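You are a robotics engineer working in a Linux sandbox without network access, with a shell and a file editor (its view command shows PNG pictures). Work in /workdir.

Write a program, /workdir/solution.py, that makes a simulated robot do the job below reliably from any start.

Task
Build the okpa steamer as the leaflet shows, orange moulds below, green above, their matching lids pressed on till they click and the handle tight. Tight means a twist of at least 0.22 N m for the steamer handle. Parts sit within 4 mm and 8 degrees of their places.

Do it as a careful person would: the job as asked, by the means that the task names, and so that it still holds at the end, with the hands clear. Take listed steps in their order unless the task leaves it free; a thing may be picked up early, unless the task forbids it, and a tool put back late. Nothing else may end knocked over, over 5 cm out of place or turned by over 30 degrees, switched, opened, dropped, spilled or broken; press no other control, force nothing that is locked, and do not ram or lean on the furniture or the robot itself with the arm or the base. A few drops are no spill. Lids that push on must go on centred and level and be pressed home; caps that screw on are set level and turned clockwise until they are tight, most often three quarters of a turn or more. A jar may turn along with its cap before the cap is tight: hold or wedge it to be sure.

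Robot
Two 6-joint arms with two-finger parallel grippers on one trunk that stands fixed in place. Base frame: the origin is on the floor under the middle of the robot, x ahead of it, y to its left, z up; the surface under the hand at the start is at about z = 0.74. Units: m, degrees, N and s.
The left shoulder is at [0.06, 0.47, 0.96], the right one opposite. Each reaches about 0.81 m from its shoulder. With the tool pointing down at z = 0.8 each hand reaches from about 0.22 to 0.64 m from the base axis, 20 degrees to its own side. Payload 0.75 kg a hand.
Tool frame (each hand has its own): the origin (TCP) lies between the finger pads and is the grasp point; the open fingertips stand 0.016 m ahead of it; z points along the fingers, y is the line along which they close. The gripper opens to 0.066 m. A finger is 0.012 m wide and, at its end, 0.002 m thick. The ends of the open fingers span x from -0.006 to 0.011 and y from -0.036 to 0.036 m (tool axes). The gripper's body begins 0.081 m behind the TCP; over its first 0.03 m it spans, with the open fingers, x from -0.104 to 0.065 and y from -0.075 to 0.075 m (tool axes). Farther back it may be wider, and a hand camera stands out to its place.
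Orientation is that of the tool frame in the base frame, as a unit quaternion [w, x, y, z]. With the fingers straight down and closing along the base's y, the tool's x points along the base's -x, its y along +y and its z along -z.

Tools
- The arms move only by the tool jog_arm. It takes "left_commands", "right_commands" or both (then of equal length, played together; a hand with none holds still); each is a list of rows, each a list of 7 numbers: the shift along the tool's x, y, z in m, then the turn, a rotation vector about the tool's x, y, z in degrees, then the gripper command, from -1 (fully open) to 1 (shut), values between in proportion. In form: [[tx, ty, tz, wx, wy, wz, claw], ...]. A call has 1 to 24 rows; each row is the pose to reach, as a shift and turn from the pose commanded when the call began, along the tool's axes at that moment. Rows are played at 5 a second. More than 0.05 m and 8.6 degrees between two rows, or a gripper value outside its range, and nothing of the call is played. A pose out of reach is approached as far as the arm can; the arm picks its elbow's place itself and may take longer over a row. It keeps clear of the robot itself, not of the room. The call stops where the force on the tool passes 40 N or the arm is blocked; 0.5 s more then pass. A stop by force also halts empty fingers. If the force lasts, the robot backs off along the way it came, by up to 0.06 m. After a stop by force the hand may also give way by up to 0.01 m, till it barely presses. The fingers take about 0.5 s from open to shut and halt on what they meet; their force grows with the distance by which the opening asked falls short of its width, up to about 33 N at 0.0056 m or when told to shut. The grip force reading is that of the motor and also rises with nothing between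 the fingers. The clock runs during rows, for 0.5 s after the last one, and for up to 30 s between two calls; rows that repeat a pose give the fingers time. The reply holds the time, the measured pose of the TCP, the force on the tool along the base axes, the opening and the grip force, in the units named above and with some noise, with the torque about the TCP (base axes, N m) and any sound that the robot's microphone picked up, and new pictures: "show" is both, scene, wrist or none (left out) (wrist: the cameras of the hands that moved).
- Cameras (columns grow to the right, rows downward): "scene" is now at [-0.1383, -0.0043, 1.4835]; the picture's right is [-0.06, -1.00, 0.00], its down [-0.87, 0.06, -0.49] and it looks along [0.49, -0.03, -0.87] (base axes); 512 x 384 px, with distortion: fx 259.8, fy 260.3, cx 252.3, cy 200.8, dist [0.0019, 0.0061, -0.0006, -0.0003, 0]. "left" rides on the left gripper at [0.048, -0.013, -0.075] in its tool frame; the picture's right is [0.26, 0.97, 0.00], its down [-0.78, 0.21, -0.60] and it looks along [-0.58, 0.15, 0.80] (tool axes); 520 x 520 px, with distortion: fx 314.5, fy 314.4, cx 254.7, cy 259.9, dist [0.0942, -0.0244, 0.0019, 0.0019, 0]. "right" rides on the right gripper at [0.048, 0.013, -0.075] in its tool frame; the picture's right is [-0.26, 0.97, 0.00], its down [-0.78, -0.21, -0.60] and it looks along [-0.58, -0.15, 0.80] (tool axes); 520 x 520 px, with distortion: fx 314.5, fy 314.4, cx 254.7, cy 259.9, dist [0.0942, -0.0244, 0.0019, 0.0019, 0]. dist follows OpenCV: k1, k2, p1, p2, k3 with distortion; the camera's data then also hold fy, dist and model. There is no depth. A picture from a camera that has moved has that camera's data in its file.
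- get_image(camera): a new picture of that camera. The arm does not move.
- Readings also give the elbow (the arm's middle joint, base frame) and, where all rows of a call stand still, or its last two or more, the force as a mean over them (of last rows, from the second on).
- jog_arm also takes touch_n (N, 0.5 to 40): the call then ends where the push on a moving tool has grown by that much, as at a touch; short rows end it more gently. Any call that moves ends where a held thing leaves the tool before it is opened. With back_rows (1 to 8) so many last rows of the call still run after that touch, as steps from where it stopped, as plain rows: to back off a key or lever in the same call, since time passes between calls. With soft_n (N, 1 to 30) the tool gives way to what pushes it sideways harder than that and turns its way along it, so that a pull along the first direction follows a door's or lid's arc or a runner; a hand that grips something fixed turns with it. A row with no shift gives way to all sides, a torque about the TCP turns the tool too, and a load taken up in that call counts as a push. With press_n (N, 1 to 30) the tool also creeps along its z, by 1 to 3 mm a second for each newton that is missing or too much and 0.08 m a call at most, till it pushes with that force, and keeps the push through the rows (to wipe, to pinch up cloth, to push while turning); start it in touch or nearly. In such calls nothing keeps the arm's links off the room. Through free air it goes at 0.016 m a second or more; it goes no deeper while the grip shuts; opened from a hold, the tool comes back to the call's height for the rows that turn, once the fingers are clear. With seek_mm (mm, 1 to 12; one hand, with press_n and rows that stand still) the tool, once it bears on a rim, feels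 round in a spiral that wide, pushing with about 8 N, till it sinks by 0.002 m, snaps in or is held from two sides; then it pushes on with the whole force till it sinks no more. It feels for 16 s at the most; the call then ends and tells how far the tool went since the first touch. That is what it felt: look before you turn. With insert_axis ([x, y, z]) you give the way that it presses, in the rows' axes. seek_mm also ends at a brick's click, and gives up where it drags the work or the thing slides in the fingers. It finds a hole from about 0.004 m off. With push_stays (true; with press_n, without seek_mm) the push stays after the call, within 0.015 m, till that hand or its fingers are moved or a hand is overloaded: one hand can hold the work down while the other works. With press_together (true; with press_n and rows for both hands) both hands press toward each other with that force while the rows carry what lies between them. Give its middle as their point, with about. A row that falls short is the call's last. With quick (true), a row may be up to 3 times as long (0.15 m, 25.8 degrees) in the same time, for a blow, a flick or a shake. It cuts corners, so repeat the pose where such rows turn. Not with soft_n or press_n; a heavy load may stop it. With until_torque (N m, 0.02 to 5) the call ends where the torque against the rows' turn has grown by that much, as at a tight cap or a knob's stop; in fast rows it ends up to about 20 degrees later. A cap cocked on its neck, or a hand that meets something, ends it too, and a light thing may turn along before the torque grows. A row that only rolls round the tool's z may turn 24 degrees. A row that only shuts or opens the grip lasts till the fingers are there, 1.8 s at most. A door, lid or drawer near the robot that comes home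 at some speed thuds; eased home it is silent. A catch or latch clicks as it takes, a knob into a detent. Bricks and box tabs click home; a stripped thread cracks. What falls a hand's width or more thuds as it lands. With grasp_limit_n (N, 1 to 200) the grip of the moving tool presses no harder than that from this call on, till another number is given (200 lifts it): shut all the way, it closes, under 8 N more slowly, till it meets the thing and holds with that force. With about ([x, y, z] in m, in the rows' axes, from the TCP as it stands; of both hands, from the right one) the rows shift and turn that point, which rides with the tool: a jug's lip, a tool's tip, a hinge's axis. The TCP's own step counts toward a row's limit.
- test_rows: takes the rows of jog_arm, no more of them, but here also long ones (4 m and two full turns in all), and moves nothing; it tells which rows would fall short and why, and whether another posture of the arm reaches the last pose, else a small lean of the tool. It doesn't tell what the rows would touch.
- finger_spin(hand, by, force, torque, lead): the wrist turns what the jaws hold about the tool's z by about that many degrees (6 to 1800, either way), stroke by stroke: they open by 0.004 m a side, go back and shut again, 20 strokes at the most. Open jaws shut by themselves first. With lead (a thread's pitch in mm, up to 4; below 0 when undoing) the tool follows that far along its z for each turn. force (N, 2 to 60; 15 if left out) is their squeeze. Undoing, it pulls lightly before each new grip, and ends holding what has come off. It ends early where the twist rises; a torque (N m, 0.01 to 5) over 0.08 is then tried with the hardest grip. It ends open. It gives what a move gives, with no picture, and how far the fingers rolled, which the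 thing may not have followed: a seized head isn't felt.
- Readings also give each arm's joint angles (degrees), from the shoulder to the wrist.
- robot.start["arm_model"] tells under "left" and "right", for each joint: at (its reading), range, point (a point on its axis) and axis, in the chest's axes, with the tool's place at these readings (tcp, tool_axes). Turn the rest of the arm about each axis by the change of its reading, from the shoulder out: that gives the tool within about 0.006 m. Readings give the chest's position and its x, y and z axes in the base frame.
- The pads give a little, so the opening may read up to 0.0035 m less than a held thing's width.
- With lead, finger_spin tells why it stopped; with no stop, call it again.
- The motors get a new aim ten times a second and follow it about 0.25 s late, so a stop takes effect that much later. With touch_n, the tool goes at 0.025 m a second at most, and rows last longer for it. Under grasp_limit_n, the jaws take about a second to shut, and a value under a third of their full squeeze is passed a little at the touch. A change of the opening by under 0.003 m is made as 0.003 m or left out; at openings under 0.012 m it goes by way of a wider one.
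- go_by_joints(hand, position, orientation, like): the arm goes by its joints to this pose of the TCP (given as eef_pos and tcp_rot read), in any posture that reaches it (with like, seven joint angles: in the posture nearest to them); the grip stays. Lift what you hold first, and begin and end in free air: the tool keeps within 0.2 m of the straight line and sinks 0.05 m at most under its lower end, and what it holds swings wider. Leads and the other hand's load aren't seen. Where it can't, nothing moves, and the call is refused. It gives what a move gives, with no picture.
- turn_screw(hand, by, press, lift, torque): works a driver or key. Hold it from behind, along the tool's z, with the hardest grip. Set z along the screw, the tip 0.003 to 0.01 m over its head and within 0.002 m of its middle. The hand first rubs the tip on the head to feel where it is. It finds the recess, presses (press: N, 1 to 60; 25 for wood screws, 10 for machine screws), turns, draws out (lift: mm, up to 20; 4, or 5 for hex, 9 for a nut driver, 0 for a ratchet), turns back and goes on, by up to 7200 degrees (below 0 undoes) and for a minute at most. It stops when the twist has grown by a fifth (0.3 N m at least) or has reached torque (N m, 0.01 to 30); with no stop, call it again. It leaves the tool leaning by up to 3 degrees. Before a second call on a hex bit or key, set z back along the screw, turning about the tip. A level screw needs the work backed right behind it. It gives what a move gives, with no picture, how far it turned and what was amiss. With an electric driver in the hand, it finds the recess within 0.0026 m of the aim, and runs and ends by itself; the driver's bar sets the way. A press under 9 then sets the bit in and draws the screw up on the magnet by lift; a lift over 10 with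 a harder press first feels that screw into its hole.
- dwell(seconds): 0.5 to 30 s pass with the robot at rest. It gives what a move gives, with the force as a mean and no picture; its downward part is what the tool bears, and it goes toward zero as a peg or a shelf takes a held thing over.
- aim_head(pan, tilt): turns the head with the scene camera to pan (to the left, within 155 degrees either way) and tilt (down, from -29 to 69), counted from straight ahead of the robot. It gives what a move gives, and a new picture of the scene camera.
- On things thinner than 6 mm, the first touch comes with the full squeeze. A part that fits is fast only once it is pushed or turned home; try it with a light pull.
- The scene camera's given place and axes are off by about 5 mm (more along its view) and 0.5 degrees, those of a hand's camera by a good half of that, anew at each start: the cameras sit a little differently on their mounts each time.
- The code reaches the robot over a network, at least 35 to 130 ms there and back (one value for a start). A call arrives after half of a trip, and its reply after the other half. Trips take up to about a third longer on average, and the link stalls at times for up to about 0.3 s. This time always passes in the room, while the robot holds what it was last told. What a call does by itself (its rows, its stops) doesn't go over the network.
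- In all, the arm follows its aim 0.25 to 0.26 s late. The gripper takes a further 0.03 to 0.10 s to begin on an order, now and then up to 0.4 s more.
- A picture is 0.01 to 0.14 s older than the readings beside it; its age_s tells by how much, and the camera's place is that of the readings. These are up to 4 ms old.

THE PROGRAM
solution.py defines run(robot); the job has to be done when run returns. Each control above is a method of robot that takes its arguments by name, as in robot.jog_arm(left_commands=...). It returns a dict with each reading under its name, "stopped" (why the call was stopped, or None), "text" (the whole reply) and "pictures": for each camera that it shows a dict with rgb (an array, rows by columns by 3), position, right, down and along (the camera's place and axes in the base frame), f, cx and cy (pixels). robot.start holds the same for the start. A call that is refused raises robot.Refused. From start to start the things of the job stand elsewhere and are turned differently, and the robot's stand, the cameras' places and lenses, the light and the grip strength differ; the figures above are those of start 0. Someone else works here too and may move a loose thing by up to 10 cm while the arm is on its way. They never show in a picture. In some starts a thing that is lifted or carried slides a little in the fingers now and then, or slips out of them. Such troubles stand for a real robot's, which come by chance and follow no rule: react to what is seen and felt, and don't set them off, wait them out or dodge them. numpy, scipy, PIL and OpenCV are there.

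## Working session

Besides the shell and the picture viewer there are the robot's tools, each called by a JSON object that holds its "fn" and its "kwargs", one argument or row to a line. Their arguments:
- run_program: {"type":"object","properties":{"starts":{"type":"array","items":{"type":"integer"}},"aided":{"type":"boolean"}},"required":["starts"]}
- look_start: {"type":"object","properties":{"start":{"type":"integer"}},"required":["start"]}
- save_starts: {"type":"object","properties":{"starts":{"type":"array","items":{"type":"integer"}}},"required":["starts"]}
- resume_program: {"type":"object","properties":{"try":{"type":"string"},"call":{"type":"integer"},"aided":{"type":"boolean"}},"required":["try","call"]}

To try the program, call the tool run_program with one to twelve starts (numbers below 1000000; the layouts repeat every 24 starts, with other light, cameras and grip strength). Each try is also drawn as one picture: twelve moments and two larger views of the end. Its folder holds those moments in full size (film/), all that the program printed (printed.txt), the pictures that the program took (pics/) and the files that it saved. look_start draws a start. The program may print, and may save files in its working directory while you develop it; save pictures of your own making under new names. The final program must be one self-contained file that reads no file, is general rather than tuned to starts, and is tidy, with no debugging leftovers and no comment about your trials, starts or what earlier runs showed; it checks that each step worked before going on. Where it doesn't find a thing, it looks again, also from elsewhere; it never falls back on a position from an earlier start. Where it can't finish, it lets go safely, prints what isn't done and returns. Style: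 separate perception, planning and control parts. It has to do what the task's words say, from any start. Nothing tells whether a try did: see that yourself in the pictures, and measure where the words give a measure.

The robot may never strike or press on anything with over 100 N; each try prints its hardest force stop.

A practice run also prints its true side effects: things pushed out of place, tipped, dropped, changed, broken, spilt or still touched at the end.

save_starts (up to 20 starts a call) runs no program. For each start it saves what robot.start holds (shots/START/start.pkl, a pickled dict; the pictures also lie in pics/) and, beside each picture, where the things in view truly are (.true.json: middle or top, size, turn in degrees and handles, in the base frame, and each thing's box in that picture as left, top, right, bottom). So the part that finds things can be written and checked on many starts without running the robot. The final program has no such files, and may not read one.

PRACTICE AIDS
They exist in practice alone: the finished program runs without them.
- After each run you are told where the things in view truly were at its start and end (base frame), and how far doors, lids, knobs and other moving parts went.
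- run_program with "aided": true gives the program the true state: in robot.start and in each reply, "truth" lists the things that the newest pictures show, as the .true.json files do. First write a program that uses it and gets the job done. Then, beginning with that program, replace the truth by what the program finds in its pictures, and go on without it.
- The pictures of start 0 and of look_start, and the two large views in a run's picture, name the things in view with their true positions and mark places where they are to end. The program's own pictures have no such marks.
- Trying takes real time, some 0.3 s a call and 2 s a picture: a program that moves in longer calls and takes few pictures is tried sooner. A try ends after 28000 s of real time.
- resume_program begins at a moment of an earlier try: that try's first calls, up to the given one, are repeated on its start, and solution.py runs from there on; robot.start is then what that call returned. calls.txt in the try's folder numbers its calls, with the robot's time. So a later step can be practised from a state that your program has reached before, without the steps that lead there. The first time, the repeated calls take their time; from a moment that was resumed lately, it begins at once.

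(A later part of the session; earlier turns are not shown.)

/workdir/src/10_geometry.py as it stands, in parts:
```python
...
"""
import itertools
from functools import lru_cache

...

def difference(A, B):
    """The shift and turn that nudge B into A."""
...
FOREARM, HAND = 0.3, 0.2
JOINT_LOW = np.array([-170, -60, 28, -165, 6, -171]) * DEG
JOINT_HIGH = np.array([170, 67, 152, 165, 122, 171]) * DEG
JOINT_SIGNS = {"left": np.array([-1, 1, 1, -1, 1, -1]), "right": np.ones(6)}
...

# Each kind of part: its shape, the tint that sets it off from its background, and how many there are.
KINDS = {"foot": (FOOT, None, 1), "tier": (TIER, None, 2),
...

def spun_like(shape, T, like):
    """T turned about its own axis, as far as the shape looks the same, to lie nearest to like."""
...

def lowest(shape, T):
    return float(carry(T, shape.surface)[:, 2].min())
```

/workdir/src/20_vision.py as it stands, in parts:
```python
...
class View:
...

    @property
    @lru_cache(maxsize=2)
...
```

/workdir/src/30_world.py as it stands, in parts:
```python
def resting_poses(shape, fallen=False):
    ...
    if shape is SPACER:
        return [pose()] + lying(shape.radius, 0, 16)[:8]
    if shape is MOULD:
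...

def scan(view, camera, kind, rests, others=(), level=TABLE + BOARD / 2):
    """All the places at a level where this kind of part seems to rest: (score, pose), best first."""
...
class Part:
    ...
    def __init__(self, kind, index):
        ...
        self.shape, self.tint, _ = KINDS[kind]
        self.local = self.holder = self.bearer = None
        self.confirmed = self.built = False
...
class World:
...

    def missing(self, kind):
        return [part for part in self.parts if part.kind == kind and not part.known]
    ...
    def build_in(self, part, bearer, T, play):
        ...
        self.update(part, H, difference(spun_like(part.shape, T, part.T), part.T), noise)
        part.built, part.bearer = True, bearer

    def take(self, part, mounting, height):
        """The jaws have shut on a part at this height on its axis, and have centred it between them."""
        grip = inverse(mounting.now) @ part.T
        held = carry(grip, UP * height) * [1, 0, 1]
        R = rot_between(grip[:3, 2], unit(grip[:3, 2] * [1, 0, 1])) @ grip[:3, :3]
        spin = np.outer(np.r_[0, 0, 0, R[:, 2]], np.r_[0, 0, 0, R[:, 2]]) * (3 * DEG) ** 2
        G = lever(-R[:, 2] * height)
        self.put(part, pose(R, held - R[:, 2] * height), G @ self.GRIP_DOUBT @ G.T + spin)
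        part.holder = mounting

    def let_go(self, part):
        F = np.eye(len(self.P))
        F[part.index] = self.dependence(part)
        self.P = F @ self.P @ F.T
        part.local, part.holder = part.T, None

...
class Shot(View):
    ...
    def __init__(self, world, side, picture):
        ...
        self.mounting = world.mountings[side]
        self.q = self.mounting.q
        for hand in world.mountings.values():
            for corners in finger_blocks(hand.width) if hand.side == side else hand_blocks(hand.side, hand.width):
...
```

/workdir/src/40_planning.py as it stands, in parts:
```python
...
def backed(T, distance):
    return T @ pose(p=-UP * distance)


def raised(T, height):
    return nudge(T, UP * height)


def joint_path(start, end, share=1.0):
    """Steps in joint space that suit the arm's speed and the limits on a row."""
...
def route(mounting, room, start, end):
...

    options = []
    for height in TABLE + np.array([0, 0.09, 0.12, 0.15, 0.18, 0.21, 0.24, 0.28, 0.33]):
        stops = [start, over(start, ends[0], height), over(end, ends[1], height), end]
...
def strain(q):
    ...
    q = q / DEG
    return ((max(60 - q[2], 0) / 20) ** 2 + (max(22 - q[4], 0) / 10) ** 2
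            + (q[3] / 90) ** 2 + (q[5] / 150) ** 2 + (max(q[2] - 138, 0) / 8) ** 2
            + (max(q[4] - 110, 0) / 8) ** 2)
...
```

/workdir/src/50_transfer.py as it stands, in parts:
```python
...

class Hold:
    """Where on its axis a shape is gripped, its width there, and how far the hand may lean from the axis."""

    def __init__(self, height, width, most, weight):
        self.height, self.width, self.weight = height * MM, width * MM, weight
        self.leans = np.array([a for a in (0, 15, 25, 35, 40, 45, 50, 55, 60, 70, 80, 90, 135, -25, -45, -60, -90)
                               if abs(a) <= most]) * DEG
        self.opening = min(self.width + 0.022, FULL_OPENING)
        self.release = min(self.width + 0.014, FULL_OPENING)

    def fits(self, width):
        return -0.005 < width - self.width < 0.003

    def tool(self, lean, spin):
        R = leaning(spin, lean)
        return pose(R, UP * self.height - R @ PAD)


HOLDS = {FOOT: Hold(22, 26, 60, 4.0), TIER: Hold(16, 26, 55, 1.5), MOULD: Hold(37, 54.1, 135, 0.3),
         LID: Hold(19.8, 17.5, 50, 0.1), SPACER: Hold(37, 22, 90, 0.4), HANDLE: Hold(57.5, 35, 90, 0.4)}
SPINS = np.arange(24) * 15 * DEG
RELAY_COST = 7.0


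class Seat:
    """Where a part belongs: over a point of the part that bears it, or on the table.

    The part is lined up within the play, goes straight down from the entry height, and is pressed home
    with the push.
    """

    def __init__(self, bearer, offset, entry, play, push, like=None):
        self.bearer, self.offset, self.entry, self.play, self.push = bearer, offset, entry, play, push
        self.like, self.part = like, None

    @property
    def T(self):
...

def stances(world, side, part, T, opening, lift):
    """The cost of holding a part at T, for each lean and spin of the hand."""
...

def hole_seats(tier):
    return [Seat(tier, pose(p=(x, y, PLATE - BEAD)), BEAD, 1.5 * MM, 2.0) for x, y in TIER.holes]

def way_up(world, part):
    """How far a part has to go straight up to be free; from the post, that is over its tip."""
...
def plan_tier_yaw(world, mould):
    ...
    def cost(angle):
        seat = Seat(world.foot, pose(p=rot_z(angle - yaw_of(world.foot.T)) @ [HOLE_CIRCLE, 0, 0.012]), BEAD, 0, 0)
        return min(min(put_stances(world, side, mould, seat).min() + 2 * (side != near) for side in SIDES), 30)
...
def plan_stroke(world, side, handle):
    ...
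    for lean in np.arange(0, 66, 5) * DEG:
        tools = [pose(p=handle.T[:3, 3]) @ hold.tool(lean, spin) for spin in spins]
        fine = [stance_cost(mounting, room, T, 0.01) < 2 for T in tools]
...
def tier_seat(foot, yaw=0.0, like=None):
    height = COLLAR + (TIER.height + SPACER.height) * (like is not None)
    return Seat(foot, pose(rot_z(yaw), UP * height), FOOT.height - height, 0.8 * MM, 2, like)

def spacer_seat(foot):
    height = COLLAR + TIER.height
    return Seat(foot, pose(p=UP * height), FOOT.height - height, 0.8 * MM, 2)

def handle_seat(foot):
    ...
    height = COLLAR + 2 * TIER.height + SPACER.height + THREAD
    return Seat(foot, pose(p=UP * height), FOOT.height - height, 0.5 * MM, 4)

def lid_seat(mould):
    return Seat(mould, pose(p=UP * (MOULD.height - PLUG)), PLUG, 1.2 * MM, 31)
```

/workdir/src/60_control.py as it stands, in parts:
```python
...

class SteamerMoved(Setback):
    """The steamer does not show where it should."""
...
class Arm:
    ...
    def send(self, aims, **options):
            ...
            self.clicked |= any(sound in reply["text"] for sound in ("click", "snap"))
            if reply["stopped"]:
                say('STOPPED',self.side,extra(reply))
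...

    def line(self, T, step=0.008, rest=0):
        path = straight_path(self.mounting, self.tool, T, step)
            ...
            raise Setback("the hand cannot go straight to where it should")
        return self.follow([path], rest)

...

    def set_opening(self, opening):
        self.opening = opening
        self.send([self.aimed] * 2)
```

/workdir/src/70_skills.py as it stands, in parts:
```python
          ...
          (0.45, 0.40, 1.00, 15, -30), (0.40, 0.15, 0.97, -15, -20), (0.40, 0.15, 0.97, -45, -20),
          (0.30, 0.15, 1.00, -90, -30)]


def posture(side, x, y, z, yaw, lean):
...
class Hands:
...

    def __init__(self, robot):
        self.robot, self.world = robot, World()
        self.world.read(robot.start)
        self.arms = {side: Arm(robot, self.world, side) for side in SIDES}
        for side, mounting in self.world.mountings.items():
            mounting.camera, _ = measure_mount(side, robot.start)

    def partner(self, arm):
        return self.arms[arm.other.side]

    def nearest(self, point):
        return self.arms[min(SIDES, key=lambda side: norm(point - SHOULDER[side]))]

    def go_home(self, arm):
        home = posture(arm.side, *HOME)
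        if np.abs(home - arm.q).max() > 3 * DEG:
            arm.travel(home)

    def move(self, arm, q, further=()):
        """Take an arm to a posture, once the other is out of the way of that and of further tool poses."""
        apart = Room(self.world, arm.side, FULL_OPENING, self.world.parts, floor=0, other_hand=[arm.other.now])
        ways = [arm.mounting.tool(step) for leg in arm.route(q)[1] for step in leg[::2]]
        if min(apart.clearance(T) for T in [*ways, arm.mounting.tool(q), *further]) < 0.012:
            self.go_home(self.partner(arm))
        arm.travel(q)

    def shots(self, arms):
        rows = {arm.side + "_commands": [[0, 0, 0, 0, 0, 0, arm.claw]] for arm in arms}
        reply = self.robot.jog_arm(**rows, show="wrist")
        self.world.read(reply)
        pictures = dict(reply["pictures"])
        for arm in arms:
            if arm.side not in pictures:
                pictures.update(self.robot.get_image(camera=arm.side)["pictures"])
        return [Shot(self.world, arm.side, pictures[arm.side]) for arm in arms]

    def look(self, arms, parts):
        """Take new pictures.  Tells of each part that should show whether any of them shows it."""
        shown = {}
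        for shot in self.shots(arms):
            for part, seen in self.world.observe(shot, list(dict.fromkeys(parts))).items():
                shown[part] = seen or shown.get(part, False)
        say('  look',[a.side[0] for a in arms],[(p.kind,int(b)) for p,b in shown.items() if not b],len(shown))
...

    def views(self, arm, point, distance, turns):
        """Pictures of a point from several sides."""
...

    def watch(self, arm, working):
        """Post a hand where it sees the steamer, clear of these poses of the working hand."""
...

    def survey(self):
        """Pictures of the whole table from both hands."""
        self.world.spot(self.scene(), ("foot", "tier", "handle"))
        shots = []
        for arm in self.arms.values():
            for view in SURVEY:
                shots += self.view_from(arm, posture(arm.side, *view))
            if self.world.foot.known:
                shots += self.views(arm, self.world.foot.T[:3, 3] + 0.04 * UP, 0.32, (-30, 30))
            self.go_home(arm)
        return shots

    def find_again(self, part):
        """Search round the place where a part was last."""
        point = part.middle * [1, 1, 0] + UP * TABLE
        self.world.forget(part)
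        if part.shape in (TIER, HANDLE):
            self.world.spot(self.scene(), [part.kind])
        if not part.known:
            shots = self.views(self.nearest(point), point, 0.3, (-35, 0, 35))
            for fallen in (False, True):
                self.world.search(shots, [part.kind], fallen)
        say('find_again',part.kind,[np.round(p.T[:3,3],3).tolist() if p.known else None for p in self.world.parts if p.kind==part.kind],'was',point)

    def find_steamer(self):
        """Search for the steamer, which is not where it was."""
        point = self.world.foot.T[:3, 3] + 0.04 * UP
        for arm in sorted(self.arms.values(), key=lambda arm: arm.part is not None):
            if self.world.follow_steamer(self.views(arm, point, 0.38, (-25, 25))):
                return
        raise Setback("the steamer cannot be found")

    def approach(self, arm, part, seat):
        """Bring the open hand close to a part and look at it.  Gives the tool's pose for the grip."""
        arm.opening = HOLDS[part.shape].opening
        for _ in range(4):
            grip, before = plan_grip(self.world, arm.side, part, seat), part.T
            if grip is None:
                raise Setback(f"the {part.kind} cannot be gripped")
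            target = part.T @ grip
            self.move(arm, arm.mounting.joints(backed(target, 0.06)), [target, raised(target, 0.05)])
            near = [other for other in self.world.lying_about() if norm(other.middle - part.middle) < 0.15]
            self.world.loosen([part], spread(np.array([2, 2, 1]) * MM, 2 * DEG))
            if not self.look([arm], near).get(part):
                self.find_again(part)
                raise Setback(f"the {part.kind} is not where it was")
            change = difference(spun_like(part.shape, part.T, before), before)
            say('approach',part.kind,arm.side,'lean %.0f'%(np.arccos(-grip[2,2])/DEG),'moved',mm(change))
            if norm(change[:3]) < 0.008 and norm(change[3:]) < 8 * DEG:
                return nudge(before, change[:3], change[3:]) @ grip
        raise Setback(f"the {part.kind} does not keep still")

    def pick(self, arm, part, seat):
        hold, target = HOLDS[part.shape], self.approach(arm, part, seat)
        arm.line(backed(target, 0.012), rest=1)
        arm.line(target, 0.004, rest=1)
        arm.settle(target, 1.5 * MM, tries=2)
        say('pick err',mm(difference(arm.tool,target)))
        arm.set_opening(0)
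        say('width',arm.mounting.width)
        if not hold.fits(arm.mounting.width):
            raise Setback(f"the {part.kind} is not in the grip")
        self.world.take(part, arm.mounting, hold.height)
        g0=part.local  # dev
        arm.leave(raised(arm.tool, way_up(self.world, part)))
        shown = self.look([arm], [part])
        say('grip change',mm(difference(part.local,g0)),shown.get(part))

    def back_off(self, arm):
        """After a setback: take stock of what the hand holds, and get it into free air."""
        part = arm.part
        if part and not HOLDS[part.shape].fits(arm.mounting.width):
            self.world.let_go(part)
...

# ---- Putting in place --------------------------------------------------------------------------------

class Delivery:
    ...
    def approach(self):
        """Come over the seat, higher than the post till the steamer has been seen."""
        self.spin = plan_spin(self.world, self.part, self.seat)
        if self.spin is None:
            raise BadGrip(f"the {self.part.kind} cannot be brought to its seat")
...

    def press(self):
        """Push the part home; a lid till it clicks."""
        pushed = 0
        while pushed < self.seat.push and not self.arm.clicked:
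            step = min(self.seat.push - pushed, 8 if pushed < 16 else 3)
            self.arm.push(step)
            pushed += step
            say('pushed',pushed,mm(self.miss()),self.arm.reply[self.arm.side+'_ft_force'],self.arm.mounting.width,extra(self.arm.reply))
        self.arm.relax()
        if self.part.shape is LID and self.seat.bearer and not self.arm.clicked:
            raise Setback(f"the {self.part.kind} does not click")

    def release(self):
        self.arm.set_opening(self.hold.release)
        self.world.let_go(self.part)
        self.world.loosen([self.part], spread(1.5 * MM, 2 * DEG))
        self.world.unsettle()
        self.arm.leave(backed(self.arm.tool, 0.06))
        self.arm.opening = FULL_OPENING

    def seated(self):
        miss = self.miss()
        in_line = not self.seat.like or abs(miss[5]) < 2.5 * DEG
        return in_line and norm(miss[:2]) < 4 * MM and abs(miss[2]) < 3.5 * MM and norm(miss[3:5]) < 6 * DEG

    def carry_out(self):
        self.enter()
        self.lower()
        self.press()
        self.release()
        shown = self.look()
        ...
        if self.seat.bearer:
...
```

```bash
cd /workdir; export OMP_NUM_THREADS=1 OPENBLAS_NUM_THREADS=1; python - <<'E'
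import pickle,glob,re,collections
keys=('time_s','left_','right_','chest','head')
c=collections.Counter();ex={}
for d in sorted(glob.glob('runs/019*')):
    for i,(n,k,r) in enumerate(pickle.load(open(d+'/log.pkl','rb'))[0]):
        L=[l for l in r['text'].split('\n') if l and not l.startswith(keys)] if isinstance(r,dict) and 'text' in r else [str(r)[:200]] if not isinstance(r,dict) else []
        for l in L:
            key=re.sub(r'[-\d.]+','#',l)[:60];c[key]+=1;ex.setdefault(key,[]).append((d[-3:],i,l))
for k,n in c.most_common(): print(n,sorted({e[0] for e in ex[k]}),ex[k][0][1],ex[k][0][2][:330])
E
cat /tmp/bash_jobs.1000/1f76468bb1fd/stdout
```

```text
3809 ['168', '169', '170', '171', '172', '173', '174', '175', '176', '177', '178', '179'] 4 left joints allow a turn about the tool's z of: [150.0, -190.0]
3355 ['168', '169', '170', '171', '172', '173', '174', '175', '176', '177', '178', '179'] 26 right joints allow a turn about the tool's z of: [190.0, -150.0]
56 ['168', '169', '170', '171', '172', '173', '174', '175', '176', '177', '178', '179'] 159 heard: snap
5 ['172'] 414 refused: it found no way there; nothing moved
3 ['172'] 403 left hand out of reach, approached as far as the arm can: row 16 (row 16: the arm would meet the robot's body; short by 0.012 m and 2.0 degrees)
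```

```bash
cd /workdir; export OMP_NUM_THREADS=1 OPENBLAS_NUM_THREADS=1; python - <<'E'
from ed import *
sub('10','JOINT_LOW = np.array([-170, -60, 28, -165, 6, -171]) * DEG\nJOINT_HIGH = np.array([170, 67, 152, 165, 122, 171]) * DEG',
 'JOINT_LOW = np.array([-70, -60, 28, -165, 6, -171]) * DEG  # the first joint stops short of the trunk\nJOINT_HIGH = np.array([70, 69.5, 152, 165, 122, 171]) * DEG')
sub('10','import itertools\n','import copy\nimport itertools\n')
between('10','# Each kind of part','def spun_like','''# The room that the steamer will take up once its lower tier is filled, and once its upper one is.
HALF_STEAMER = Shape([(0, 81), (69, 81), (88, 70), (88, 36), (95, 36), (95, 0)], rings=[], walls=[])
FULL_STEAMER = Shape([(0, 156), (69, 156), (88, 145), (88, 111), (95, 111), (95, 0)], rings=[], walls=[])

# Each kind of part, in the leaflet's order: its shape, the tint that sets it off, and how many there are.
KINDS = {"foot": (FOOT, None, 1), "tier": (TIER, None, 2),
         "orange mould": (MOULD, "orange", 3), "orange lid": (LID, "orange", 3), "spacer": (SPACER, None, 1),
         "green mould": (MOULD, "green", 3), "green lid": (LID, "green", 3), "handle": (HANDLE, "dark", 1)}


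''')
sub('10','''def lowest(shape, T):
    return float(carry(T, shape.surface)[:, 2].min())
''','''def lowest(shape, T):
    return float(carry(T, shape.surface)[:, 2].min())

''')
sub('30','return [pose()] + lying(shape.radius, 0, 16)[:8]','return [pose()] + lying(shape.radius, 0, 16)[:16 if fallen else 8]')
sub('30','self.local = self.holder = self.bearer = None','self.local = self.holder = self.bearer = self.lid = None')
sub('30','''    def missing(self, kind):''','''    def loose(self):
        return [part for part in self.lying_about() if not part.built]

    def foreseen(self, part):
        """The world as it will be at this part's turn: the steamer grown, and the earlier parts gone."""
        later, steamer, order = copy.copy(self), copy.copy(self.foot), list(KINDS).index
        steamer.shape = FULL_STEAMER if order(part.kind) > order("spacer") else HALF_STEAMER
        later.parts = [steamer] + [other for other in self.parts if other.built or other.shape is TIER
                                   or order(other.kind) >= order(part.kind)]
        return later

    def twist(self):
        """How far round the post the green moulds stand from the orange ones."""
        def phase(tint):
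            x, y, _ = np.array([part.middle - self.foot.middle for part in self.built() if part.tint == tint]).T
            return np.exp(3j * np.arctan2(y, x)).sum()

        return np.angle(phase("green") / phase("orange")) / 3

    def missing(self, kind):''')
between('30','    def take(self','    def let_go','''    def take(self, part, mounting, height):
        """The jaws have shut on a part at this height on its axis, and have centred it between them.

        They also set it straight, but a part that was far askew may have followed only part of the way.
        """
        grip = inverse(mounting.now) @ part.T
        held = carry(grip, UP * height) * [1, 0, 1]
        askew = np.sign(grip[1, 2]) * max(abs(grip[1, 2]) - 4 * DEG, 0) / 2
        R = rot_between(grip[:3, 2], unit(unit(grip[:3, 2] * [1, 0, 1]) + [0, askew, 0])) @ grip[:3, :3]
        turns = np.array([np.r_[0, 0, 0, R[:, 2]] * 3 * DEG, np.r_[0, 0, 0, np.cross(R[:, 2], [0, askew, 0])]])
        G = lever(-R[:, 2] * height)
        self.put(part, pose(R, held - R[:, 2] * height), G @ (self.GRIP_DOUBT + turns.T @ turns) @ G.T)
        part.holder = mounting

''')
sub('40','''    return T @ pose(p=-UP * distance)''','''    """T drawn back between the jaws: along the fingers, or more steeply where these lie flat."""
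    steeper = max(np.arctan2(-T[2, 0], -T[2, 2]) - 35 * DEG, 0)
    return T @ pose(p=-distance * rot_y(steeper)[:, 2])''')
sub('40','''    return ((max(60 - q[2], 0) / 20) ** 2 + (max(22 - q[4], 0) / 10) ** 2
''','''    return ((max(q[1] - 64, 0) / 4) ** 2 + (max(60 - q[2], 0) / 20) ** 2 + (max(22 - q[4], 0) / 10) ** 2
''')
sub('40','''    options = []
    for height in TABLE''','''    options = []
    for height in TABLE''')

between('50','class Hold:','class Seat','''class Hold:
    """Where on its axis a shape is gripped, its width there, and how the hand may slant from the axis.

    A slant is a lean in the plane between the jaws, and a roll out of it.  The rough slants serve only
    to get hold of a part that lies awkwardly, and to put it down again.
    """

    LEANS = (0, 15, 25, 35, 40, 45, 50, 55, 60, 70, 80, 90, 135, -25, -45, -60, -90)

    def __init__(self, height, width, weight, lean, rough_lean, roll):
        self.height, self.width, self.weight = height * MM, width * MM, weight
        slants = [(angle, 0) for angle in self.LEANS if abs(angle) <= lean]
        rough = itertools.product(np.arange(30, rough_lean + 1, 4), np.arange(-roll, roll + 1, 10))
        self.slants, self.rough = np.array(slants) * DEG, np.array(slants + list(rough)) * DEG
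        self.opening = min(self.width + 0.022, FULL_OPENING)
        self.release = min(self.width + 0.014, FULL_OPENING)

    def fits(self, width):
        return -0.005 < width - self.width < 0.003

    def tool(self, spin, lean, roll=0):
        R = rot_z(spin) @ rot([roll, 0, 0]) @ leaning(0, lean)
        return pose(R, UP * self.height - R @ PAD)


HOLDS = {TIER: Hold(16, 26, 1.5, 55, 54, 0), MOULD: Hold(37, 54.1, 0.3, 135, 70, 0),
         LID: Hold(19.8, 17.5, 0.1, 50, 74, 10), SPACER: Hold(37, 22, 0.4, 90, 90, 10),
         HANDLE: Hold(57.5, 35, 0.4, 90, 90, 20)}
SPINS = np.arange(24) * 15 * DEG
RELAY_COST = 5.0  # a part goes by way of the table where the direct way costs this much more


''')
between('50','def stances(','def hole_seats','''def stances(world, side, part, T, slants, opening, lift):
    """The cost of holding a part at T, for each slant and spin of the hand."""
    hold, T = HOLDS[part.shape], levelled(part.shape, T)
    room = Room(world, side, opening, [part], floor=min(lowest(part.shape, T), TABLE + BOARD))
    return np.array([[stance_cost(world.mountings[side], room, T @ hold.tool(spin, *slant), lift) for spin in SPINS]
                     for slant in slants]) + slants ** 2 @ [[0.3], [20]]


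def pick_stances(world, side, part, T):
    return stances(world, side, part, T, HOLDS[part.shape].slants, HOLDS[part.shape].opening, 0.04)


def put_stances(world, side, part, seat):
    return stances(world, side, part, seat.T, HOLDS[part.shape].slants, HOLDS[part.shape].release, seat.entry + 0.02)


def rough_stances(world, side, part):
    return stances(world, side, part, part.T, HOLDS[part.shape].rough, HOLDS[part.shape].opening, 0.04)


def linked(shape, picks, puts):
    """The cost of each grip for a carry: the hand may spin between as far as the part looks the same."""
    period = 8 if len(shape.holes) else 1
    return picks + np.tile(puts.reshape(len(puts), -1, period).min(axis=1), len(SPINS) // period)


def plan_grip(world, side, part, seat):
    """The best pose of the tool, in the part's frame, for taking it to a seat, or with no seat just for
    getting hold of it.  None if there is none."""
    hold = HOLDS[part.shape]
    if seat:
        costs = linked(part.shape, pick_stances(world, side, part, part.T), put_stances(world, side, part, seat))
    else:
        costs = rough_stances(world, side, part)
    i, j = np.unravel_index(costs.argmin(), costs.shape)
    if np.isinf(costs[i, j]):
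        return None
    return inverse(part.T) @ levelled(part.shape, part.T) @ hold.tool(SPINS[j], *hold.rough[i])


def plan_reach(world, part):
    """The arm that best gets hold of a part in any way: (cost, side)."""
    return min((rough_stances(world, side, part).min(), side) for side in SIDES)


def plan_spin(world, part, seat):
    """How a held part is best spun about its axis in its seat: (cost, spin)."""
    room = Room(world, part.holder.side, HOLDS[part.shape].release, floor=TABLE)
    tools = {spin: seat.T @ pose(rot_z(spin)) @ inverse(part.local)
             for spin in np.arange(0, 360, 120 if len(part.shape.holes) else 5) * DEG}
    return min((stance_cost(part.holder, room, T, seat.entry + 0.02), spin) for spin, T in tools.items())


def plan_next(world, parts, seats):
    """Match parts to seats.  Gives the part to go first, its seat, the arm to take it there, and what that
    costs more than with the part lying well.  A part that lies astray on the steamer goes before the others."""
    parts = [part for part in parts if norm((part.middle - world.foot.middle)[:2]) < FOOT.radius] or parts
    picks = {(part, side): pick_stances(world, side, part, part.T) for part in parts for side in SIDES}
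    puts = {(seat, side): put_stances(world, side, parts[0], seat) for seat in seats for side in SIDES}
    best = {(part, seat): min((linked(part.shape, picks[part, side], puts[seat, side]).min(), side) for side in SIDES)
            for part in parts for seat in seats}
    count = min(len(parts), len(seats))
    matches = [list(zip(some, order)) for some in itertools.combinations(parts, count)
               for order in itertools.permutations(seats, count)]
    match = min(matches, key=lambda pairs: sum(min(best[pair][0], RELAY_COST + 5) for pair in pairs))
    part, seat = min(match, key=lambda pair: best[pair][0])
    cost, side = best[part, seat]
    return part, seat, side, cost - min(20, *(puts[seat, side].min() for side in SIDES))


def shut_in(world, part):
    """Whether the growing steamer is going to keep the hands from a part."""
    later = world.foreseen(part)
    return (all(pick_stances(later, side, part, part.T).min() > 4 for side in SIDES)
            and plan_reach(later, part)[0] > plan_reach(world, part)[0] + 3)


def blocker(world, part):
    """A loose part that keeps the hands from this one and can be taken away; else None."""
    for other in world.loose():
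        cleared = copy.copy(world)
        cleared.parts = [rest for rest in world.parts if rest is not other]
        if (other is not part and norm(other.middle - part.middle) < 0.22
                and np.isfinite(plan_reach(cleared, part)[0] + plan_reach(world, other)[0])):
            return other
    return None


def free_spots(world, part, bare):
    """Free places on the table, well within the reach of both arms: (cost, point), the best first."""
    shape, spots, chosen = part.shape, [], []
    others = [(other.middle, other.shape.size) for other in world.lying_about() if other is not part]
    for x, y in itertools.product(np.arange(TABLE_EDGE + shape.size, 0.63 - shape.size, 0.02),
                                  np.arange(-0.5, 0.51, 0.02)):
        spot = np.array([x, y, TABLE])
        free = min(norm((spot - middle)[:2]) - size for middle, size in others) - shape.size
        if free > 0:
            far = max(norm((spot - SHOULDER[side])[:2]) for side in SIDES)
            spots.append((5 * far + 10 * max(0.04 - free, 0) + 2 * (not bare(spot, shape.size)), spot))
    for cost, spot in sorted(spots, key=lambda option: option[0]):
        if all(norm(spot - other) > 0.06 for _, other in chosen):
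            chosen.append((cost, spot))
    return chosen


def plan_stop(world, part, seat, bare):
    """Where a held part is best put on the table, to go on to a seat later; None if nowhere.

    A lid or a mould that is held at a flat slant may be set down on its edge, and then drops flat.
    """
    shape, later, best = part.shape, world.foreseen(part), (np.inf, None)
    puts = {side: put_stances(world, side, part, seat) for side in SIDES}
    for cost, spot in free_spots(world, part, bare)[:12]:
        across = rot_z(bearing(part.holder.side, spot))[:, 1]
        for rest in resting_poses(shape, fallen=shape is not LID):
            stops = []
            for tip in np.array([0, 8, 16, 24] if shape in (LID, MOULD) and rest[2, 2] == 1 else [0]) * DEG:
                T = pose(rot(tip * across), spot) @ rest
                stop = Seat(None, raised(T, TABLE - lowest(shape, T)), 0.012, 5 * MM, 1.0)
                stops.append((cost + 8 * tip + plan_spin(world, part, stop)[0], stop))
            total, stop = min(stops, key=lambda option: option[0])
            if total < best[0]:
                total += min(20, *(linked(shape, pick_stances(later, side, part, pose(p=spot) @ rest),
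                                          puts[side]).min() for side in SIDES))
                best = min(best, (total, stop), key=lambda option: option[0])
    return best[1]


''')
sub('50','hold.tool(lean, spin) for spin in spins]','hold.tool(spin, lean) for spin in spins]')
sub('70','self.hold.tool(self.lean, spin)','self.hold.tool(spin, self.lean)')
sub('60','if reply["stopped"]:','if reply["stopped"] or "out of reach" in reply["text"]:')
sub('60','''    def line(self, T, step=0.008, rest=0):''','''    def line(self, T, step=0.008, rest=0, press=0):''')
sub('60','return self.follow([path], rest)','return self.follow([path], rest, press)')
E
cat /tmp/bash_jobs.1000/1f76468bb1fd/std*
```

```text
(no output)
```

```bash
cd /workdir; export OMP_NUM_THREADS=1 OPENBLAS_NUM_THREADS=1; python - <<'E'
from ed import *
sub('70','''          (0.30, 0.15, 1.00, -90, -30)]
''','''          (0.30, 0.15, 1.00, -90, -30)]
SURVEY_SHIFTS = [(0, 0, 0, 0, 0), (-0.03, 0.06, 0, 15, 0), (0.03, 0.02, 0.02, -15, 10)]
''')
sub('70','''        self.arms = {side: Arm(robot, self.world, side) for side in SIDES}
''','''        self.arms = {side: Arm(robot, self.world, side) for side in SIDES}
        self.shifts = itertools.cycle(SURVEY_SHIFTS)
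''')
sub('70','shown[part] = seen or shown.get(part, False)','shown[part] = max(seen, shown.get(part, 0))')
between('70','    def views(self','    def watch','''    def views(self, arm, point, distance, turns, lean=15 * DEG):
        """Pictures of a point from several sides."""
        shots = []
        for turn in np.array(turns) * DEG * (1 if arm.side == "left" else -1):
            q = viewpoint(arm.mounting, arm.room(), point, distance, bearing(arm.side, point) + turn, lean)
            shots += self.view_from(arm, q) if q is not None else []
        return shots

    def view_from(self, arm, q):
        self.move(arm, q)
        shot, = self.shots([arm])
        shot.shown = self.world.observe(shot, self.world.lying_about())
        return [shot]

''')
between('70','    def survey(self','    def find_steamer','''    def survey(self):
        """Pictures of the whole table from both hands, each time from somewhat different places."""
        self.world.spot(self.scene(), ("foot", "tier", "handle"))
        shots, shift = [], next(self.shifts)
        for arm in self.arms.values():
            for view in SURVEY:
                shots += self.view_from(arm, posture(arm.side, *np.add(view, shift)))
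            if self.world.foot.known:
                shots += self.views(arm, self.world.foot.T[:3, 3] + 0.04 * UP, 0.32, (-30, 30))
            self.go_home(arm)
        return shots

    def find(self, enough):
        """Search the table for the missing parts till enough of them are known.  Tells whether they are."""
        for fallen in (False, True, True):
            if not enough():
                say('survey for',[p.kind for p in self.world.parts if not p.known])
                self.world.search(self.survey(), KINDS, fallen)
        return enough()

    def find_again(self, part):
        """Look from other sides at the place where a part was last, and search round it."""
        T, point = part.T, np.minimum(part.middle, [1, 1, TABLE + 0.07])
        shots = self.views(self.nearest(point), point, 0.3, (-35, 0, 35))
        self.world.forget(part)
        self.world.try_out(part, T, shots)
        if not part.known and part.shape in (TIER, HANDLE):
            self.world.spot(self.scene(), [part.kind])
        for fallen in (False, True):
            self.world.search(shots, [part.kind], fallen)
        say('find_again',part.kind,part.T[:3,3] if part.known else None,'was',T[:3,3])

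    def inspect(self, tier):
        """Look at the steamer from four sides.  Tells whether this tier's moulds are still in their holes."""
        point, moulds = self.world.foot.T[:3, 3] + 0.08 * UP, self.world.moulds_in(tier)
        shots = [shot for arm in self.arms.values() for shot in self.views(arm, point, 0.3, (25, -20), 35 * DEG)]
        note('look',{p.index[0]:(p.kind,p.T) for p in self.world.known()},{s:(m.offsets,m.base,m.camera,m.frame) for s,m in self.world.mountings.items()},[p.index[0] for p in self.world.built()])
        note('state',dump_state(self))
        votes = {mould: [shot.shown[part] for shot in shots for part in (mould, mould.lid) if part in shot.shown]
                 for mould in moulds}
        say('inspect',[np.round(v,2).tolist() for v in votes.values()])
        lost = [mould for mould in moulds if sum(votes[mould]) <= 0.3 * len(votes[mould])]
        if lost and lost == moulds:
            raise SteamerMoved
        for mould in lost:
            if mould.lid:
                self.world.forget(mould.lid)
            self.find_again(mould)
        return not lost

''')
between('70','    def approach(self, arm, part, seat)','# ---- Putting in place','''    def approach(self, arm, part, seat):
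        """Bring the open hand close to a part and look at it.  Gives the tool's pose for the grip."""
        arm.opening, vouched = HOLDS[part.shape].opening, False
        for _ in range(4):
            grip, before = plan_grip(self.world, arm.side, part, seat), part.T
            if grip is None:
                raise Setback(f"the {part.kind} cannot be gripped")
            target = part.T @ grip
            self.move(arm, arm.mounting.joints(backed(target, 0.06)), [target, raised(target, 0.05)])
            near = [other for other in self.world.lying_about() if norm(other.middle - part.middle) < 0.15]
            self.world.loosen([part], spread(np.array([2, 2, 1]) * MM, 2 * DEG))
            if not (self.look([arm], near).get(part) or vouched or part.built):
                self.find_again(part)
                if not part.known or gap(part.shape, part.T, part.shape, before) > 0.02:
                    raise Setback(f"the {part.kind} is not where it was")
                vouched = True
                continue
            change = difference(spun_like(part.shape, part.T, before), before)
            say('approach',part.kind,arm.side,'lean %.0f roll %.0f'%(np.arccos(np.clip(-grip[2,2],-1,1))/DEG,grip[2,1]/DEG),'moved',mm(change))
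            if norm(change[:3]) < 0.008 and norm(change[3:]) < 8 * DEG:
                if arm.mounting.joints(nudge(before, change[:3], change[3:]) @ grip) is not None:
                    return nudge(before, change[:3], change[3:]) @ grip
        raise Setback(f"the {part.kind} does not keep still")

    def grasp(self, arm, part, seat=None):
        target = self.approach(arm, part, seat)
        arm.line(backed(target, 0.012), rest=1)
        arm.line(target, 0.004, rest=1)
        arm.settle(target, 1.5 * MM, tries=2)
        say('pick err',mm(difference(arm.tool,target)))
        arm.set_opening(0)
        say('width',arm.mounting.width)
        if not HOLDS[part.shape].fits(arm.mounting.width):
            raise Setback(f"the {part.kind} is not in the grip")

    def pick(self, arm, part, seat=None):
        self.grasp(arm, part, seat)
        self.world.take(part, arm.mounting, HOLDS[part.shape].height)
        g0=part.local  # dev
        arm.leave(raised(arm.tool, way_up(self.world, part)))
        shown = self.look([arm], [part])
        say('grip change',mm(difference(part.local,g0)),shown.get(part))

    def back_off(self, arm):
        """After a setback: take stock of what the hand holds, and get it into free air."""
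        part = arm.part
        if part and not HOLDS[part.shape].fits(arm.mounting.width):
            self.world.let_go(part)
        if arm.part:
            arm.leave(raised(arm.tool, way_up(self.world, part)))
        elif arm.opening < FULL_OPENING or not arm.aim_known:
            arm.let_go(max(arm.mounting.width + 0.014, 0.03))
        if part and not part.holder:
            self.find_again(part)


''')
sub('60','''    def set_opening(self, opening):
        self.opening = opening
        self.send([self.aimed] * 2)''','''    def set_opening(self, opening):
        self.opening = min(opening, FULL_OPENING)
        self.send([self.aimed] * 2)

    def withdraw(self):
        """Draw the open jaws back from a part; they open fully with the next move."""
        self.leave(backed(self.tool, 0.06))
        self.opening = FULL_OPENING''')
sub('70','''            arm.let_go(max(arm.mounting.width + 0.014, 0.03))
''','''            arm.set_opening(max(arm.mounting.width + 0.014, 0.03))
            arm.withdraw()
''')
sub('70','''        self.spin = plan_spin(self.world, self.part, self.seat)
        if self.spin is None:''','''        cost, self.spin = plan_spin(self.world, self.part, self.seat)
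        if np.isinf(cost):''')
between('70','    def press(self)','# ---- Screwing','''    def press(self):
        """Push the part home; a lid till it clicks."""
        for force in self.seat.pushes:
            if not self.arm.clicked:
                self.arm.push(force)
                say('pushed',force,mm(self.miss()),self.arm.reply[self.arm.side+'_ft_force'],self.arm.mounting.width,extra(self.arm.reply))
        clicks = self.part.shape is LID and self.seat.bearer
        if clicks and self.miss()[2] < 0:
            self.rock()
        self.arm.relax()
        if clicks and not self.arm.clicked:
            raise NoClick(f"the {self.part.kind} does not click")

    def rock(self):
        """A tier tips outward under the push.  Tip the lid the same way, and round, till it clicks."""
        start, middle = self.arm.tool, pose(p=self.part.middle)
        outward = unit((self.part.middle - self.world.foot.middle) * [1, 1, 0])
        for force, side in itertools.product((21, 27), (0, 1, -1)):
            if not self.arm.clicked:
                tip = pose(rot(2.5 * DEG * (np.cross(UP, outward) + side * outward)))
                self.arm.line(middle @ tip @ inverse(middle) @ start, 0.003, rest=1, press=force)
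                say('rocked',force,side,mm(self.miss()),self.arm.reply[self.arm.side+'_ft_force'],extra(self.arm.reply))

    def release(self):
        self.arm.set_opening(self.hold.release)
        self.world.let_go(self.part)
        self.world.loosen([self.part], spread(1.5 * MM, 2 * DEG))
        if self.seat.bearer:
            self.world.unsettle()
        else:
            self.part.local = dropped(self.part.shape, self.part.T)
            self.world.loosen([self.part], spread(3 * MM, 4 * DEG))
        self.arm.withdraw()

    def seated(self):
        miss = self.miss()
        return norm(miss[:2]) < 4 * MM and abs(miss[2]) < 3.5 * MM and norm(miss[3:5]) < 6 * DEG

    def carry_out(self):
        self.enter()
        self.lower()
        self.press()
        self.release()
        shown = self.look()
        say('released',mm(self.miss()),shown)
        if self.seat.bearer:
            if not (self.arm.clicked or self.seated()):
                raise Setback(f"the {self.part.kind} does not sit right")
            self.world.build_in(self.part, self.seat.bearer, self.seat.T, 0.6 * self.seat.play)


# ---- Bringing the tiers into line --------------------------------------------------------------------

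class Alignment:
    """Pressing the lids on turns the upper tier a little.  A hand turns it back by the knob of a lid."""

    CLOSE_ENOUGH = 1.3 * DEG
    PLAY = 1.9 * DEG  # how far a mould slides in its hole before the tier follows

    def __init__(self, hands, tier):
        self.hands, self.world, self.tier = hands, hands.world, tier

    def turn(self):
        lids = [mould.lid for mould in self.world.moulds_in(self.tier)]
        (_, side), lid = min(((plan_reach(self.world, lid), lid) for lid in lids), key=lambda option: option[0])
        arm, post = self.hands.arms[side], self.world.foot.middle
        self.hands.grasp(arm, lid)
        twist, start, radius = self.world.twist(lids), arm.tool, (lid.middle - post) * [1, 1, 0]
        back = np.clip(self.world.twist([lid]), -15 * DEG, 15 * DEG)
        for angle in (back + np.sign(twist) * self.PLAY, back):
            arm.settle(nudge(start, rot_z(-angle) @ unit(radius) * HOLE_CIRCLE - radius), 0.6 * MM)
            say('turned',twist/DEG,back/DEG,angle/DEG,mm(difference(arm.tool,nudge(start, rot_z(-angle) @ unit(radius) * HOLE_CIRCLE - radius))))
        arm.set_opening(HOLDS[LID].release)
        arm.withdraw()
        about = pose(p=post)
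        for part in self.world.with_load(self.tier):
            part.local = about @ pose(rot_z(-np.clip(twist, -15 * DEG, 15 * DEG))) @ inverse(about) @ part.local
        self.world.loosen(self.world.with_load(self.tier), spread(0, UP * 1.5 * DEG))
        self.world.loosen([lid.bearer, lid], spread(MM, 0))
        self.world.unsettle()

    def twist(self):
        return abs(self.world.twist(self.world.with_load(self.tier)[1:]))

    def carry_out(self):
        say('twist',self.twist()/DEG)
        for _ in range(3):
            if self.twist() > self.CLOSE_ENOUGH:
                self.turn()
                self.hands.view_steamer()
                say('twist',self.twist()/DEG)
        if self.twist() > 2.5 * self.CLOSE_ENOUGH:
            raise Setback("the upper tier does not come into line with the lower")


''')
sub('70','''    def inspect(self, tier):
        """Look at the steamer from four sides.  Tells whether this tier's moulds are still in their holes."""
        point, moulds = self.world.foot.T[:3, 3] + 0.08 * UP, self.world.moulds_in(tier)
        shots = [shot for arm in self.arms.values() for shot in self.views(arm, point, 0.3, (25, -20), 35 * DEG)]
''','''    def view_steamer(self):
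        point = self.world.foot.T[:3, 3] + 0.08 * UP
        return [shot for arm in self.arms.values() for shot in self.views(arm, point, 0.3, (25, -20), 35 * DEG)]

    def inspect(self, tier):
        """Look at the steamer from four sides.  Tells whether this tier's moulds are still in their holes."""
        shots, moulds = self.view_steamer(), self.world.moulds_in(tier)
''')
sub('70','''                self.arm.leave(backed(self.arm.tool, 0.06))
''','''                self.arm.withdraw()
''')
sub('60','''class SteamerMoved''','''class NoClick(BadGrip):
    """A lid has been pressed on in vain."""


class SteamerMoved''')
between('30','    def twist(self)','    def missing','''    def moulds_in(self, tier):
        return [part for part in self.built() if part.shape is MOULD and part.bearer is tier]

    def twist(self, parts):
        """How far round the post these parts stand from the orange moulds, on average."""
        def phase(some):
            x, y, _ = np.array([part.middle - self.foot.middle for part in some]).T
            return np.exp(3j * np.arctan2(y, x)).sum()

        return np.angle(phase(parts) / phase([part for part in self.built() if part.tint == "orange"])) / 3

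''')
sub('30','''        part.built, part.bearer = True, bearer
''','''        part.built, part.bearer = True, bearer
        if part.shape is LID:
            bearer.lid = part
        if part.lid:
            self.forget(part.lid)
            self.put(part.lid, raised(part.T, MOULD.height - PLUG), spread(3 * MM, 3 * DEG))
            part.lid.confirmed = True
            self.build_in(part.lid, part, part.lid.T, play)
''')
sub('30','''        self.q = self.mounting.q
''','''        self.q, self.shown = self.mounting.q, {}
''')
sub('40','''def raised(T, height):
    return nudge(T, UP * height)


''','')
sub('10','''def difference(A, B):''','''def raised(T, height):
    return nudge(T, UP * height)


def difference(A, B):''')
sub('30','''def scan(view''','''def dropped(shape, T):
    """How a part that is let go on its edge comes to rest."""
    if tilt_of(T) > 45 * DEG:
        return T
    return pose(rot_between(T[:3, 2], UP) @ T[:3, :3], np.r_[T[:2, 3], lowest(shape, T)])


def scan(view''')
between('50','class Seat','    @property','''class Seat:
    """Where a part belongs: over a point of the part that bears it, or on the table.

    The part is lined up within the play, goes straight down from the entry height, and is pressed home
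    by the pushes, each on top of the last.
    """

    def __init__(self, bearer, offset, entry, play, pushes, like=None):
        self.bearer, self.offset, self.entry, self.play, self.pushes = bearer, offset, entry, play, pushes
        self.like = like

''')
sub('50','0.012, 5 * MM, 1.0)','0.012, 5 * MM, [1])')
between('50','def hole_seats','def way_up','''def hole_seats(world, tier):
    """The holes of a tier that are still empty."""
    seats = [Seat(tier, pose(p=(x, y, PLATE - BEAD)), BEAD, 1.5 * MM, [2]) for x, y in TIER.holes]
    return [seat for seat in seats if all(gap(MOULD, seat.T, MOULD, mould.T) > 0.03 for mould in world.moulds_in(tier))]


''')
sub('50','0.012]), BEAD, 0, 0)','0.012]), BEAD, 0, [])')
sub('50','0.8 * MM, 2, like)','0.8 * MM, [2], like)');sub('50','0.8 * MM, 2)','0.8 * MM, [2])');sub('50','0.5 * MM, 4)','0.5 * MM, [4])');sub('50','1.2 * MM, 31)','1.2 * MM, [8, 8, 3])')
between('80','    def __init__(self, robot)','    def clear_hands','''    def __init__(self, robot):
        self.hands = Hands(robot)
        self.world, self.arms = self.hands.world, self.hands.arms
        self.failures, self.seat = (Setback, robot.Refused), None

    def prepare(self):
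        """Find the parts.  Gives the lower tier's seat."""
        for side, arm in self.arms.items():
            arm.swing(posture(side, *HOME))
        self.hands.find(lambda: all(part.known for part in self.world.parts))
        say('missing',[p.kind for p in self.world.parts if not p.known])
        mould = self.loose("orange mould")[0]
        if not self.world.foot.known:
            raise Unfinished("no foot can be found")
        self.world.foot.built = True
        return tier_seat(self.world.foot, plan_tier_yaw(self.world, mould))

    def loose(self, kind):
        """The parts of a kind that are still to be built in.  If none is known, the table is searched."""
        def parts():
            return [part for part in self.world.loose() if part.kind == kind]

        if not self.hands.find(parts):
            raise Unfinished(f"no {kind} can be found")
        return parts()

    def carrier(self):
        return next((arm for arm in self.arms.values() if arm.part), None)

    def put_down(self, arm, seat=None):
        """Put a held part on the table, where it lies well for going on to a seat."""
        bare = Tabletop(self.hands.scene()).bare
        stop = plan_stop(self.world, arm.part, seat or handle_seat(self.world.foot), bare)
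        if stop is None:
            raise Setback(f"there is no place to put the {arm.part.kind} down")
        say('stop',arm.part.kind,stop.T[:3,3],'tilt %.0f'%(tilt_of(stop.T)/DEG))
        Delivery(self.hands, arm, stop).carry_out()

    def relay(self, part, seat=None):
        """Move a part to a better place on the table; or else the part that is in the way of that."""
        cost, side = plan_reach(self.world, part)
        say('relay',part.kind,part.T[:3,3],side,round(cost,1))
        if np.isfinite(cost):
            self.hands.pick(self.arms[side], part)
            self.put_down(self.arms[side], seat)
            return
        other = blocker(self.world, part)
        if other:
            self.relay(other)
        else:
            self.hands.find_again(part)
        raise Setback(f"the {part.kind} cannot be reached")

    def make_room(self):
        """Move the parts that would be out of reach behind the growing steamer."""
        for part in self.world.loose():
            if part.shape is not TIER and shut_in(self.world, part):
                self.relay(part)

    def fetch(self, kind, seats):
        """Get a part into a hand that can take it to one of the seats, if need be by way of the table."""
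        part, seat, side, extra_cost = plan_next(self.world, self.loose(kind), seats)
        say('=====',kind,side,round(extra_cost,1))
        if extra_cost > RELAY_COST:
            self.relay(part, seat)
            part, seat, side, extra_cost = plan_next(self.world, [part], seats)
            say('===== then',kind,side,round(extra_cost,1))
        self.hands.pick(self.arms[side], part, seat)
        return seat

    def place(self, kind, seats):
        """Put a part of a kind into one of the seats.  Gives that part."""
        if not self.carrier():
            self.seat = None
            self.seat = self.fetch(kind, seats)
        delivery = Delivery(self.hands, self.carrier(), self.seat)
        delivery.carry_out()
        self.seat = None
        return delivery.part

    def recover(self, trouble):
        for arm in self.arms.values():
            self.hands.back_off(arm)
        if isinstance(trouble, SteamerMoved):
            self.hands.find_steamer()
        seat = self.seat
        if isinstance(trouble, BadGrip) or not self.carrier():
            self.seat = None
        if self.carrier() and not self.seat:
            self.put_down(self.carrier(), seat)
        if isinstance(trouble, NoClick):
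            self.hands.inspect(seat.bearer.bearer)

    def persist(self, step, *arguments):
        """Carry out a step; after each setback, put things in order and try again."""
        trouble = None
        for _ in range(self.TRIES):
            try:
                if trouble:
                    self.recover(trouble)
                return step(*arguments)
            except self.failures as failure:
                say('SETBACK',repr(failure))
                trouble = failure
        raise Unfinished(trouble)

    def fill_further(self, tier, colour):
        """Add a mould to a tier, or else a lid, or else check it.  Tells whether the tier is finished."""
        holes = hole_seats(self.world, tier)
        mouths = [lid_seat(mould) for mould in self.world.moulds_in(tier) if not mould.lid]
        if not (holes or mouths):
            return self.hands.inspect(tier)
        self.place(colour + (" mould" if holes else " lid"), holes or mouths)
        return False

    def add_tier(self, seat, colour):
        """Thread a tier onto the post, and fill it with moulds and lids."""
        self.persist(self.make_room)
        tier = self.persist(self.place, "tier", [seat])
        if not any(self.persist(self.fill_further, tier, colour) for _ in range(12)):
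            raise Unfinished(f"the {colour} moulds do not stay in their holes")
        return tier

    def build(self):
        foot = self.world.foot
        lower = self.add_tier(self.persist(self.prepare), "orange")
        self.persist(self.place, "spacer", [spacer_seat(foot)])
        upper = self.add_tier(tier_seat(foot, like=lower), "green")
        self.persist(Alignment(self.hands, upper).carry_out)
        handle = self.persist(self.place, "handle", [handle_seat(foot)])
        self.persist(lambda: Tightening(self.hands, handle).carry_out())

''')
E
cat /tmp/bash_jobs.1000/1f76468bb1fd/std*; ps aux | grep t18 | head -4
```

```text
agent    17215  0.0  0.0   4320  2596 ?        S    12:10   0:00 grep t18
```

```bash
cd /workdir; kill 17153 17155 17156; sleep 2; cat /tmp/bash_jobs.1000/1f76468bb1fd/std*
```

```text
real	24m5.245s
user	0m0.343s
sys	0m0.047s
  try spacer [0.69 0.18 0.74] off 0.007 known True [([0.85, 0.87, 0.84, 0.83, 0.8, 0.75], True, 0.739)]
019_start169 18 shots 8+106 s 198 MB missing [] bad []
  try spacer [0.6  0.03 0.74] off 0.010 known True [([0.82, 0.78, 0.83, 0.83, 0.85, 0.81, 0.86], True, 0.741)]
019_start168 18 shots 8+110 s 211 MB missing [] bad []
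  try spacer [0.51 0.29 0.74] off 0.008 known True [([0.86, 0.87, 0.78, 0.87, 0.83, 0.76, 0.85], True, 0.745)]
019_start171 18 shots 7+110 s 213 MB missing [] bad []
  try spacer [ 0.23 -0.13  0.75] off 0.246 known False [([0.75, 0.0, 0.0], True, 0.741), ([0.75, 0.0, 0.0], True, 0.74)]
  try spacer [0.23 0.07 0.76] off 0.107 known False [([0.68, 0.0, 0.0, 0.0], True, 0.744), ([0.75, 0.0, 0.0, 0.0], True, 0.74)]
  try spacer [0.74 0.15 0.76] off 0.415 known True [([0.75, 0.0, 0.61], True, 0.729), ([0.88], True, 0.733)]
019_start170 18 shots 9+117 s 198 MB missing [] bad [('spacer', [0.79, 0.15, 0.76])]
  try green mould [ 0.36 -0.4   0.75] off 0.010 known False [([0.64, 0.59], True, 0.749), ([0.62, 0.59], True, 0.75)]
  try spacer [0.37 0.34 0.75] off 0.002 known True [([0.86, 0.77, 0.84, 0.64], True, 0.747)]
019_start172 18 shots 9+126 s 213 MB missing ['handle'] bad []
  try spacer [0.41 0.48 0.74] off 0.006 known True [([0.89, 0.72, 0.8], True, 0.735)]
019_start173 18 shots 9+129 s 216 MB missing [] bad []
  try spacer [0.29 0.07 0.74] off 0.003 known True [([0.92, 0.82, 0.85, 0.68, 0.84], True, 0.741)]
019_start174 18 shots 9+122 s 213 MB missing [] bad []
  try orange mould [0.46 0.15 0.75] off 0.004 known False [([0.71, 0.0, 0.0, 0.67, 0.0, 0.0], True, 0.747), ([0.71, 0.69, 0.0, 0.0, 0.0, 0.0], True, 0.749)]
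  try spacer [0.46 0.51 0.74] off 0.007 known True [([0.9, 0.91, 0.81, 0.83], True, 0.74)]
019_start175 18 shots 9+127 s 216 MB missing [] bad []
  try spacer [0.55 0.42 0.75] off 0.005 known True [([0.84, 0.9, 0.85, 0.75], True, 0.749)]
019_start176 18 shots 8+124 s 213 MB missing [] bad []
  try spacer [ 0.22 -0.35  0.75] off 0.561 known False [([0.89, 0.0, 0.0, 0.0], True, 0.732), ([0.89, 0.0, 0.0, 0.0], True, 0.731)]
  try spacer [0.29 0.21 0.74] off 0.002 known True [([0.85, 0.73, 0.72], True, 0.74)]
019_start177 18 shots 10+130 s 216 MB missing [] bad []
  try spacer [0.29 0.05 0.74] off 0.003 known True [([0.92, 0.81, 0.83, 0.71], True, 0.742)]
019_start178 18 shots 10+125 s 213 MB missing [] bad []
  try spacer [0.68 0.19 0.74] off 0.002 known True [([0.88, 0.7, 0.66, 0.77, 0.75], True, 0.737)]
019_start179 18 shots 10+124 s 216 MB missing [] bad []
  try spacer [0.37 0.35 0.75] off 0.001 known True [([0.91, 0.91], True, 0.748)]
010_start100 20 shots 8+111 s 213 MB missing [] bad []
  try spacer [0.41 0.48 0.74] off 0.005 known True [([0.85, 0.73], True, 0.738)]
010_start101 20 shots 10+112 s 216 MB missing [] bad []
  try spacer [0.29 0.07 0.74] off 0.001 known True [([0.93, 0.91], True, 0.739)]
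010_start102 20 shots 11+119 s 213 MB missing [] bad []
  try spacer [ 0.23 -0.42  0.75] off 0.946 known True [([0.84, 0.82], True, 0.745)]
010_start103 20 shots 12+122 s 216 MB missing [] bad [('spacer', [0.26, -0.41, 0.76])]
  try orange mould [0.31 0.32 0.74] off 0.005 known False [([0.73], True, 0.739), ([0.75], True, 0.74)]
  try spacer [0.55 0.42 0.75] off 0.002 known True [([0.91, 0.87, 0.79], True, 0.749)]
010_start104 20 shots 9+116 s 213 MB missing ['orange mould'] bad []
  try spacer [0.29 0.21 0.74] off 0.006 known True [([0.92], True, 0.742)]
010_start105 20 shots 10+118 s 216 MB missing [] bad []
  try spacer [0.29 0.05 0.74] off 0.002 known True [([0.82, 0.91], True, 0.739)]
010_start106 19 shots 12+105 s 213 MB missing [] bad []
  try green mould [ 0.44 -0.4   0.75] off 0.008 known False []
  try spacer [0.68 0.19 0.74] off 0.005 known True [([0.85, 0.78, 0.76, 0.81, 0.71, 0.68], True, 0.74)]
010_start107 20 shots 9+116 s 216 MB missing ['green mould'] bad []
  try spacer [0.59 0.04 0.74] off 0.009 known True [([0.86, 0.76, 0.82, 0.91, 0.93, 0.76, 0.82, 0.93, 0.86], True, 0.742)]
010_start96 20 shots 11+125 s 213 MB missing [] bad []
```

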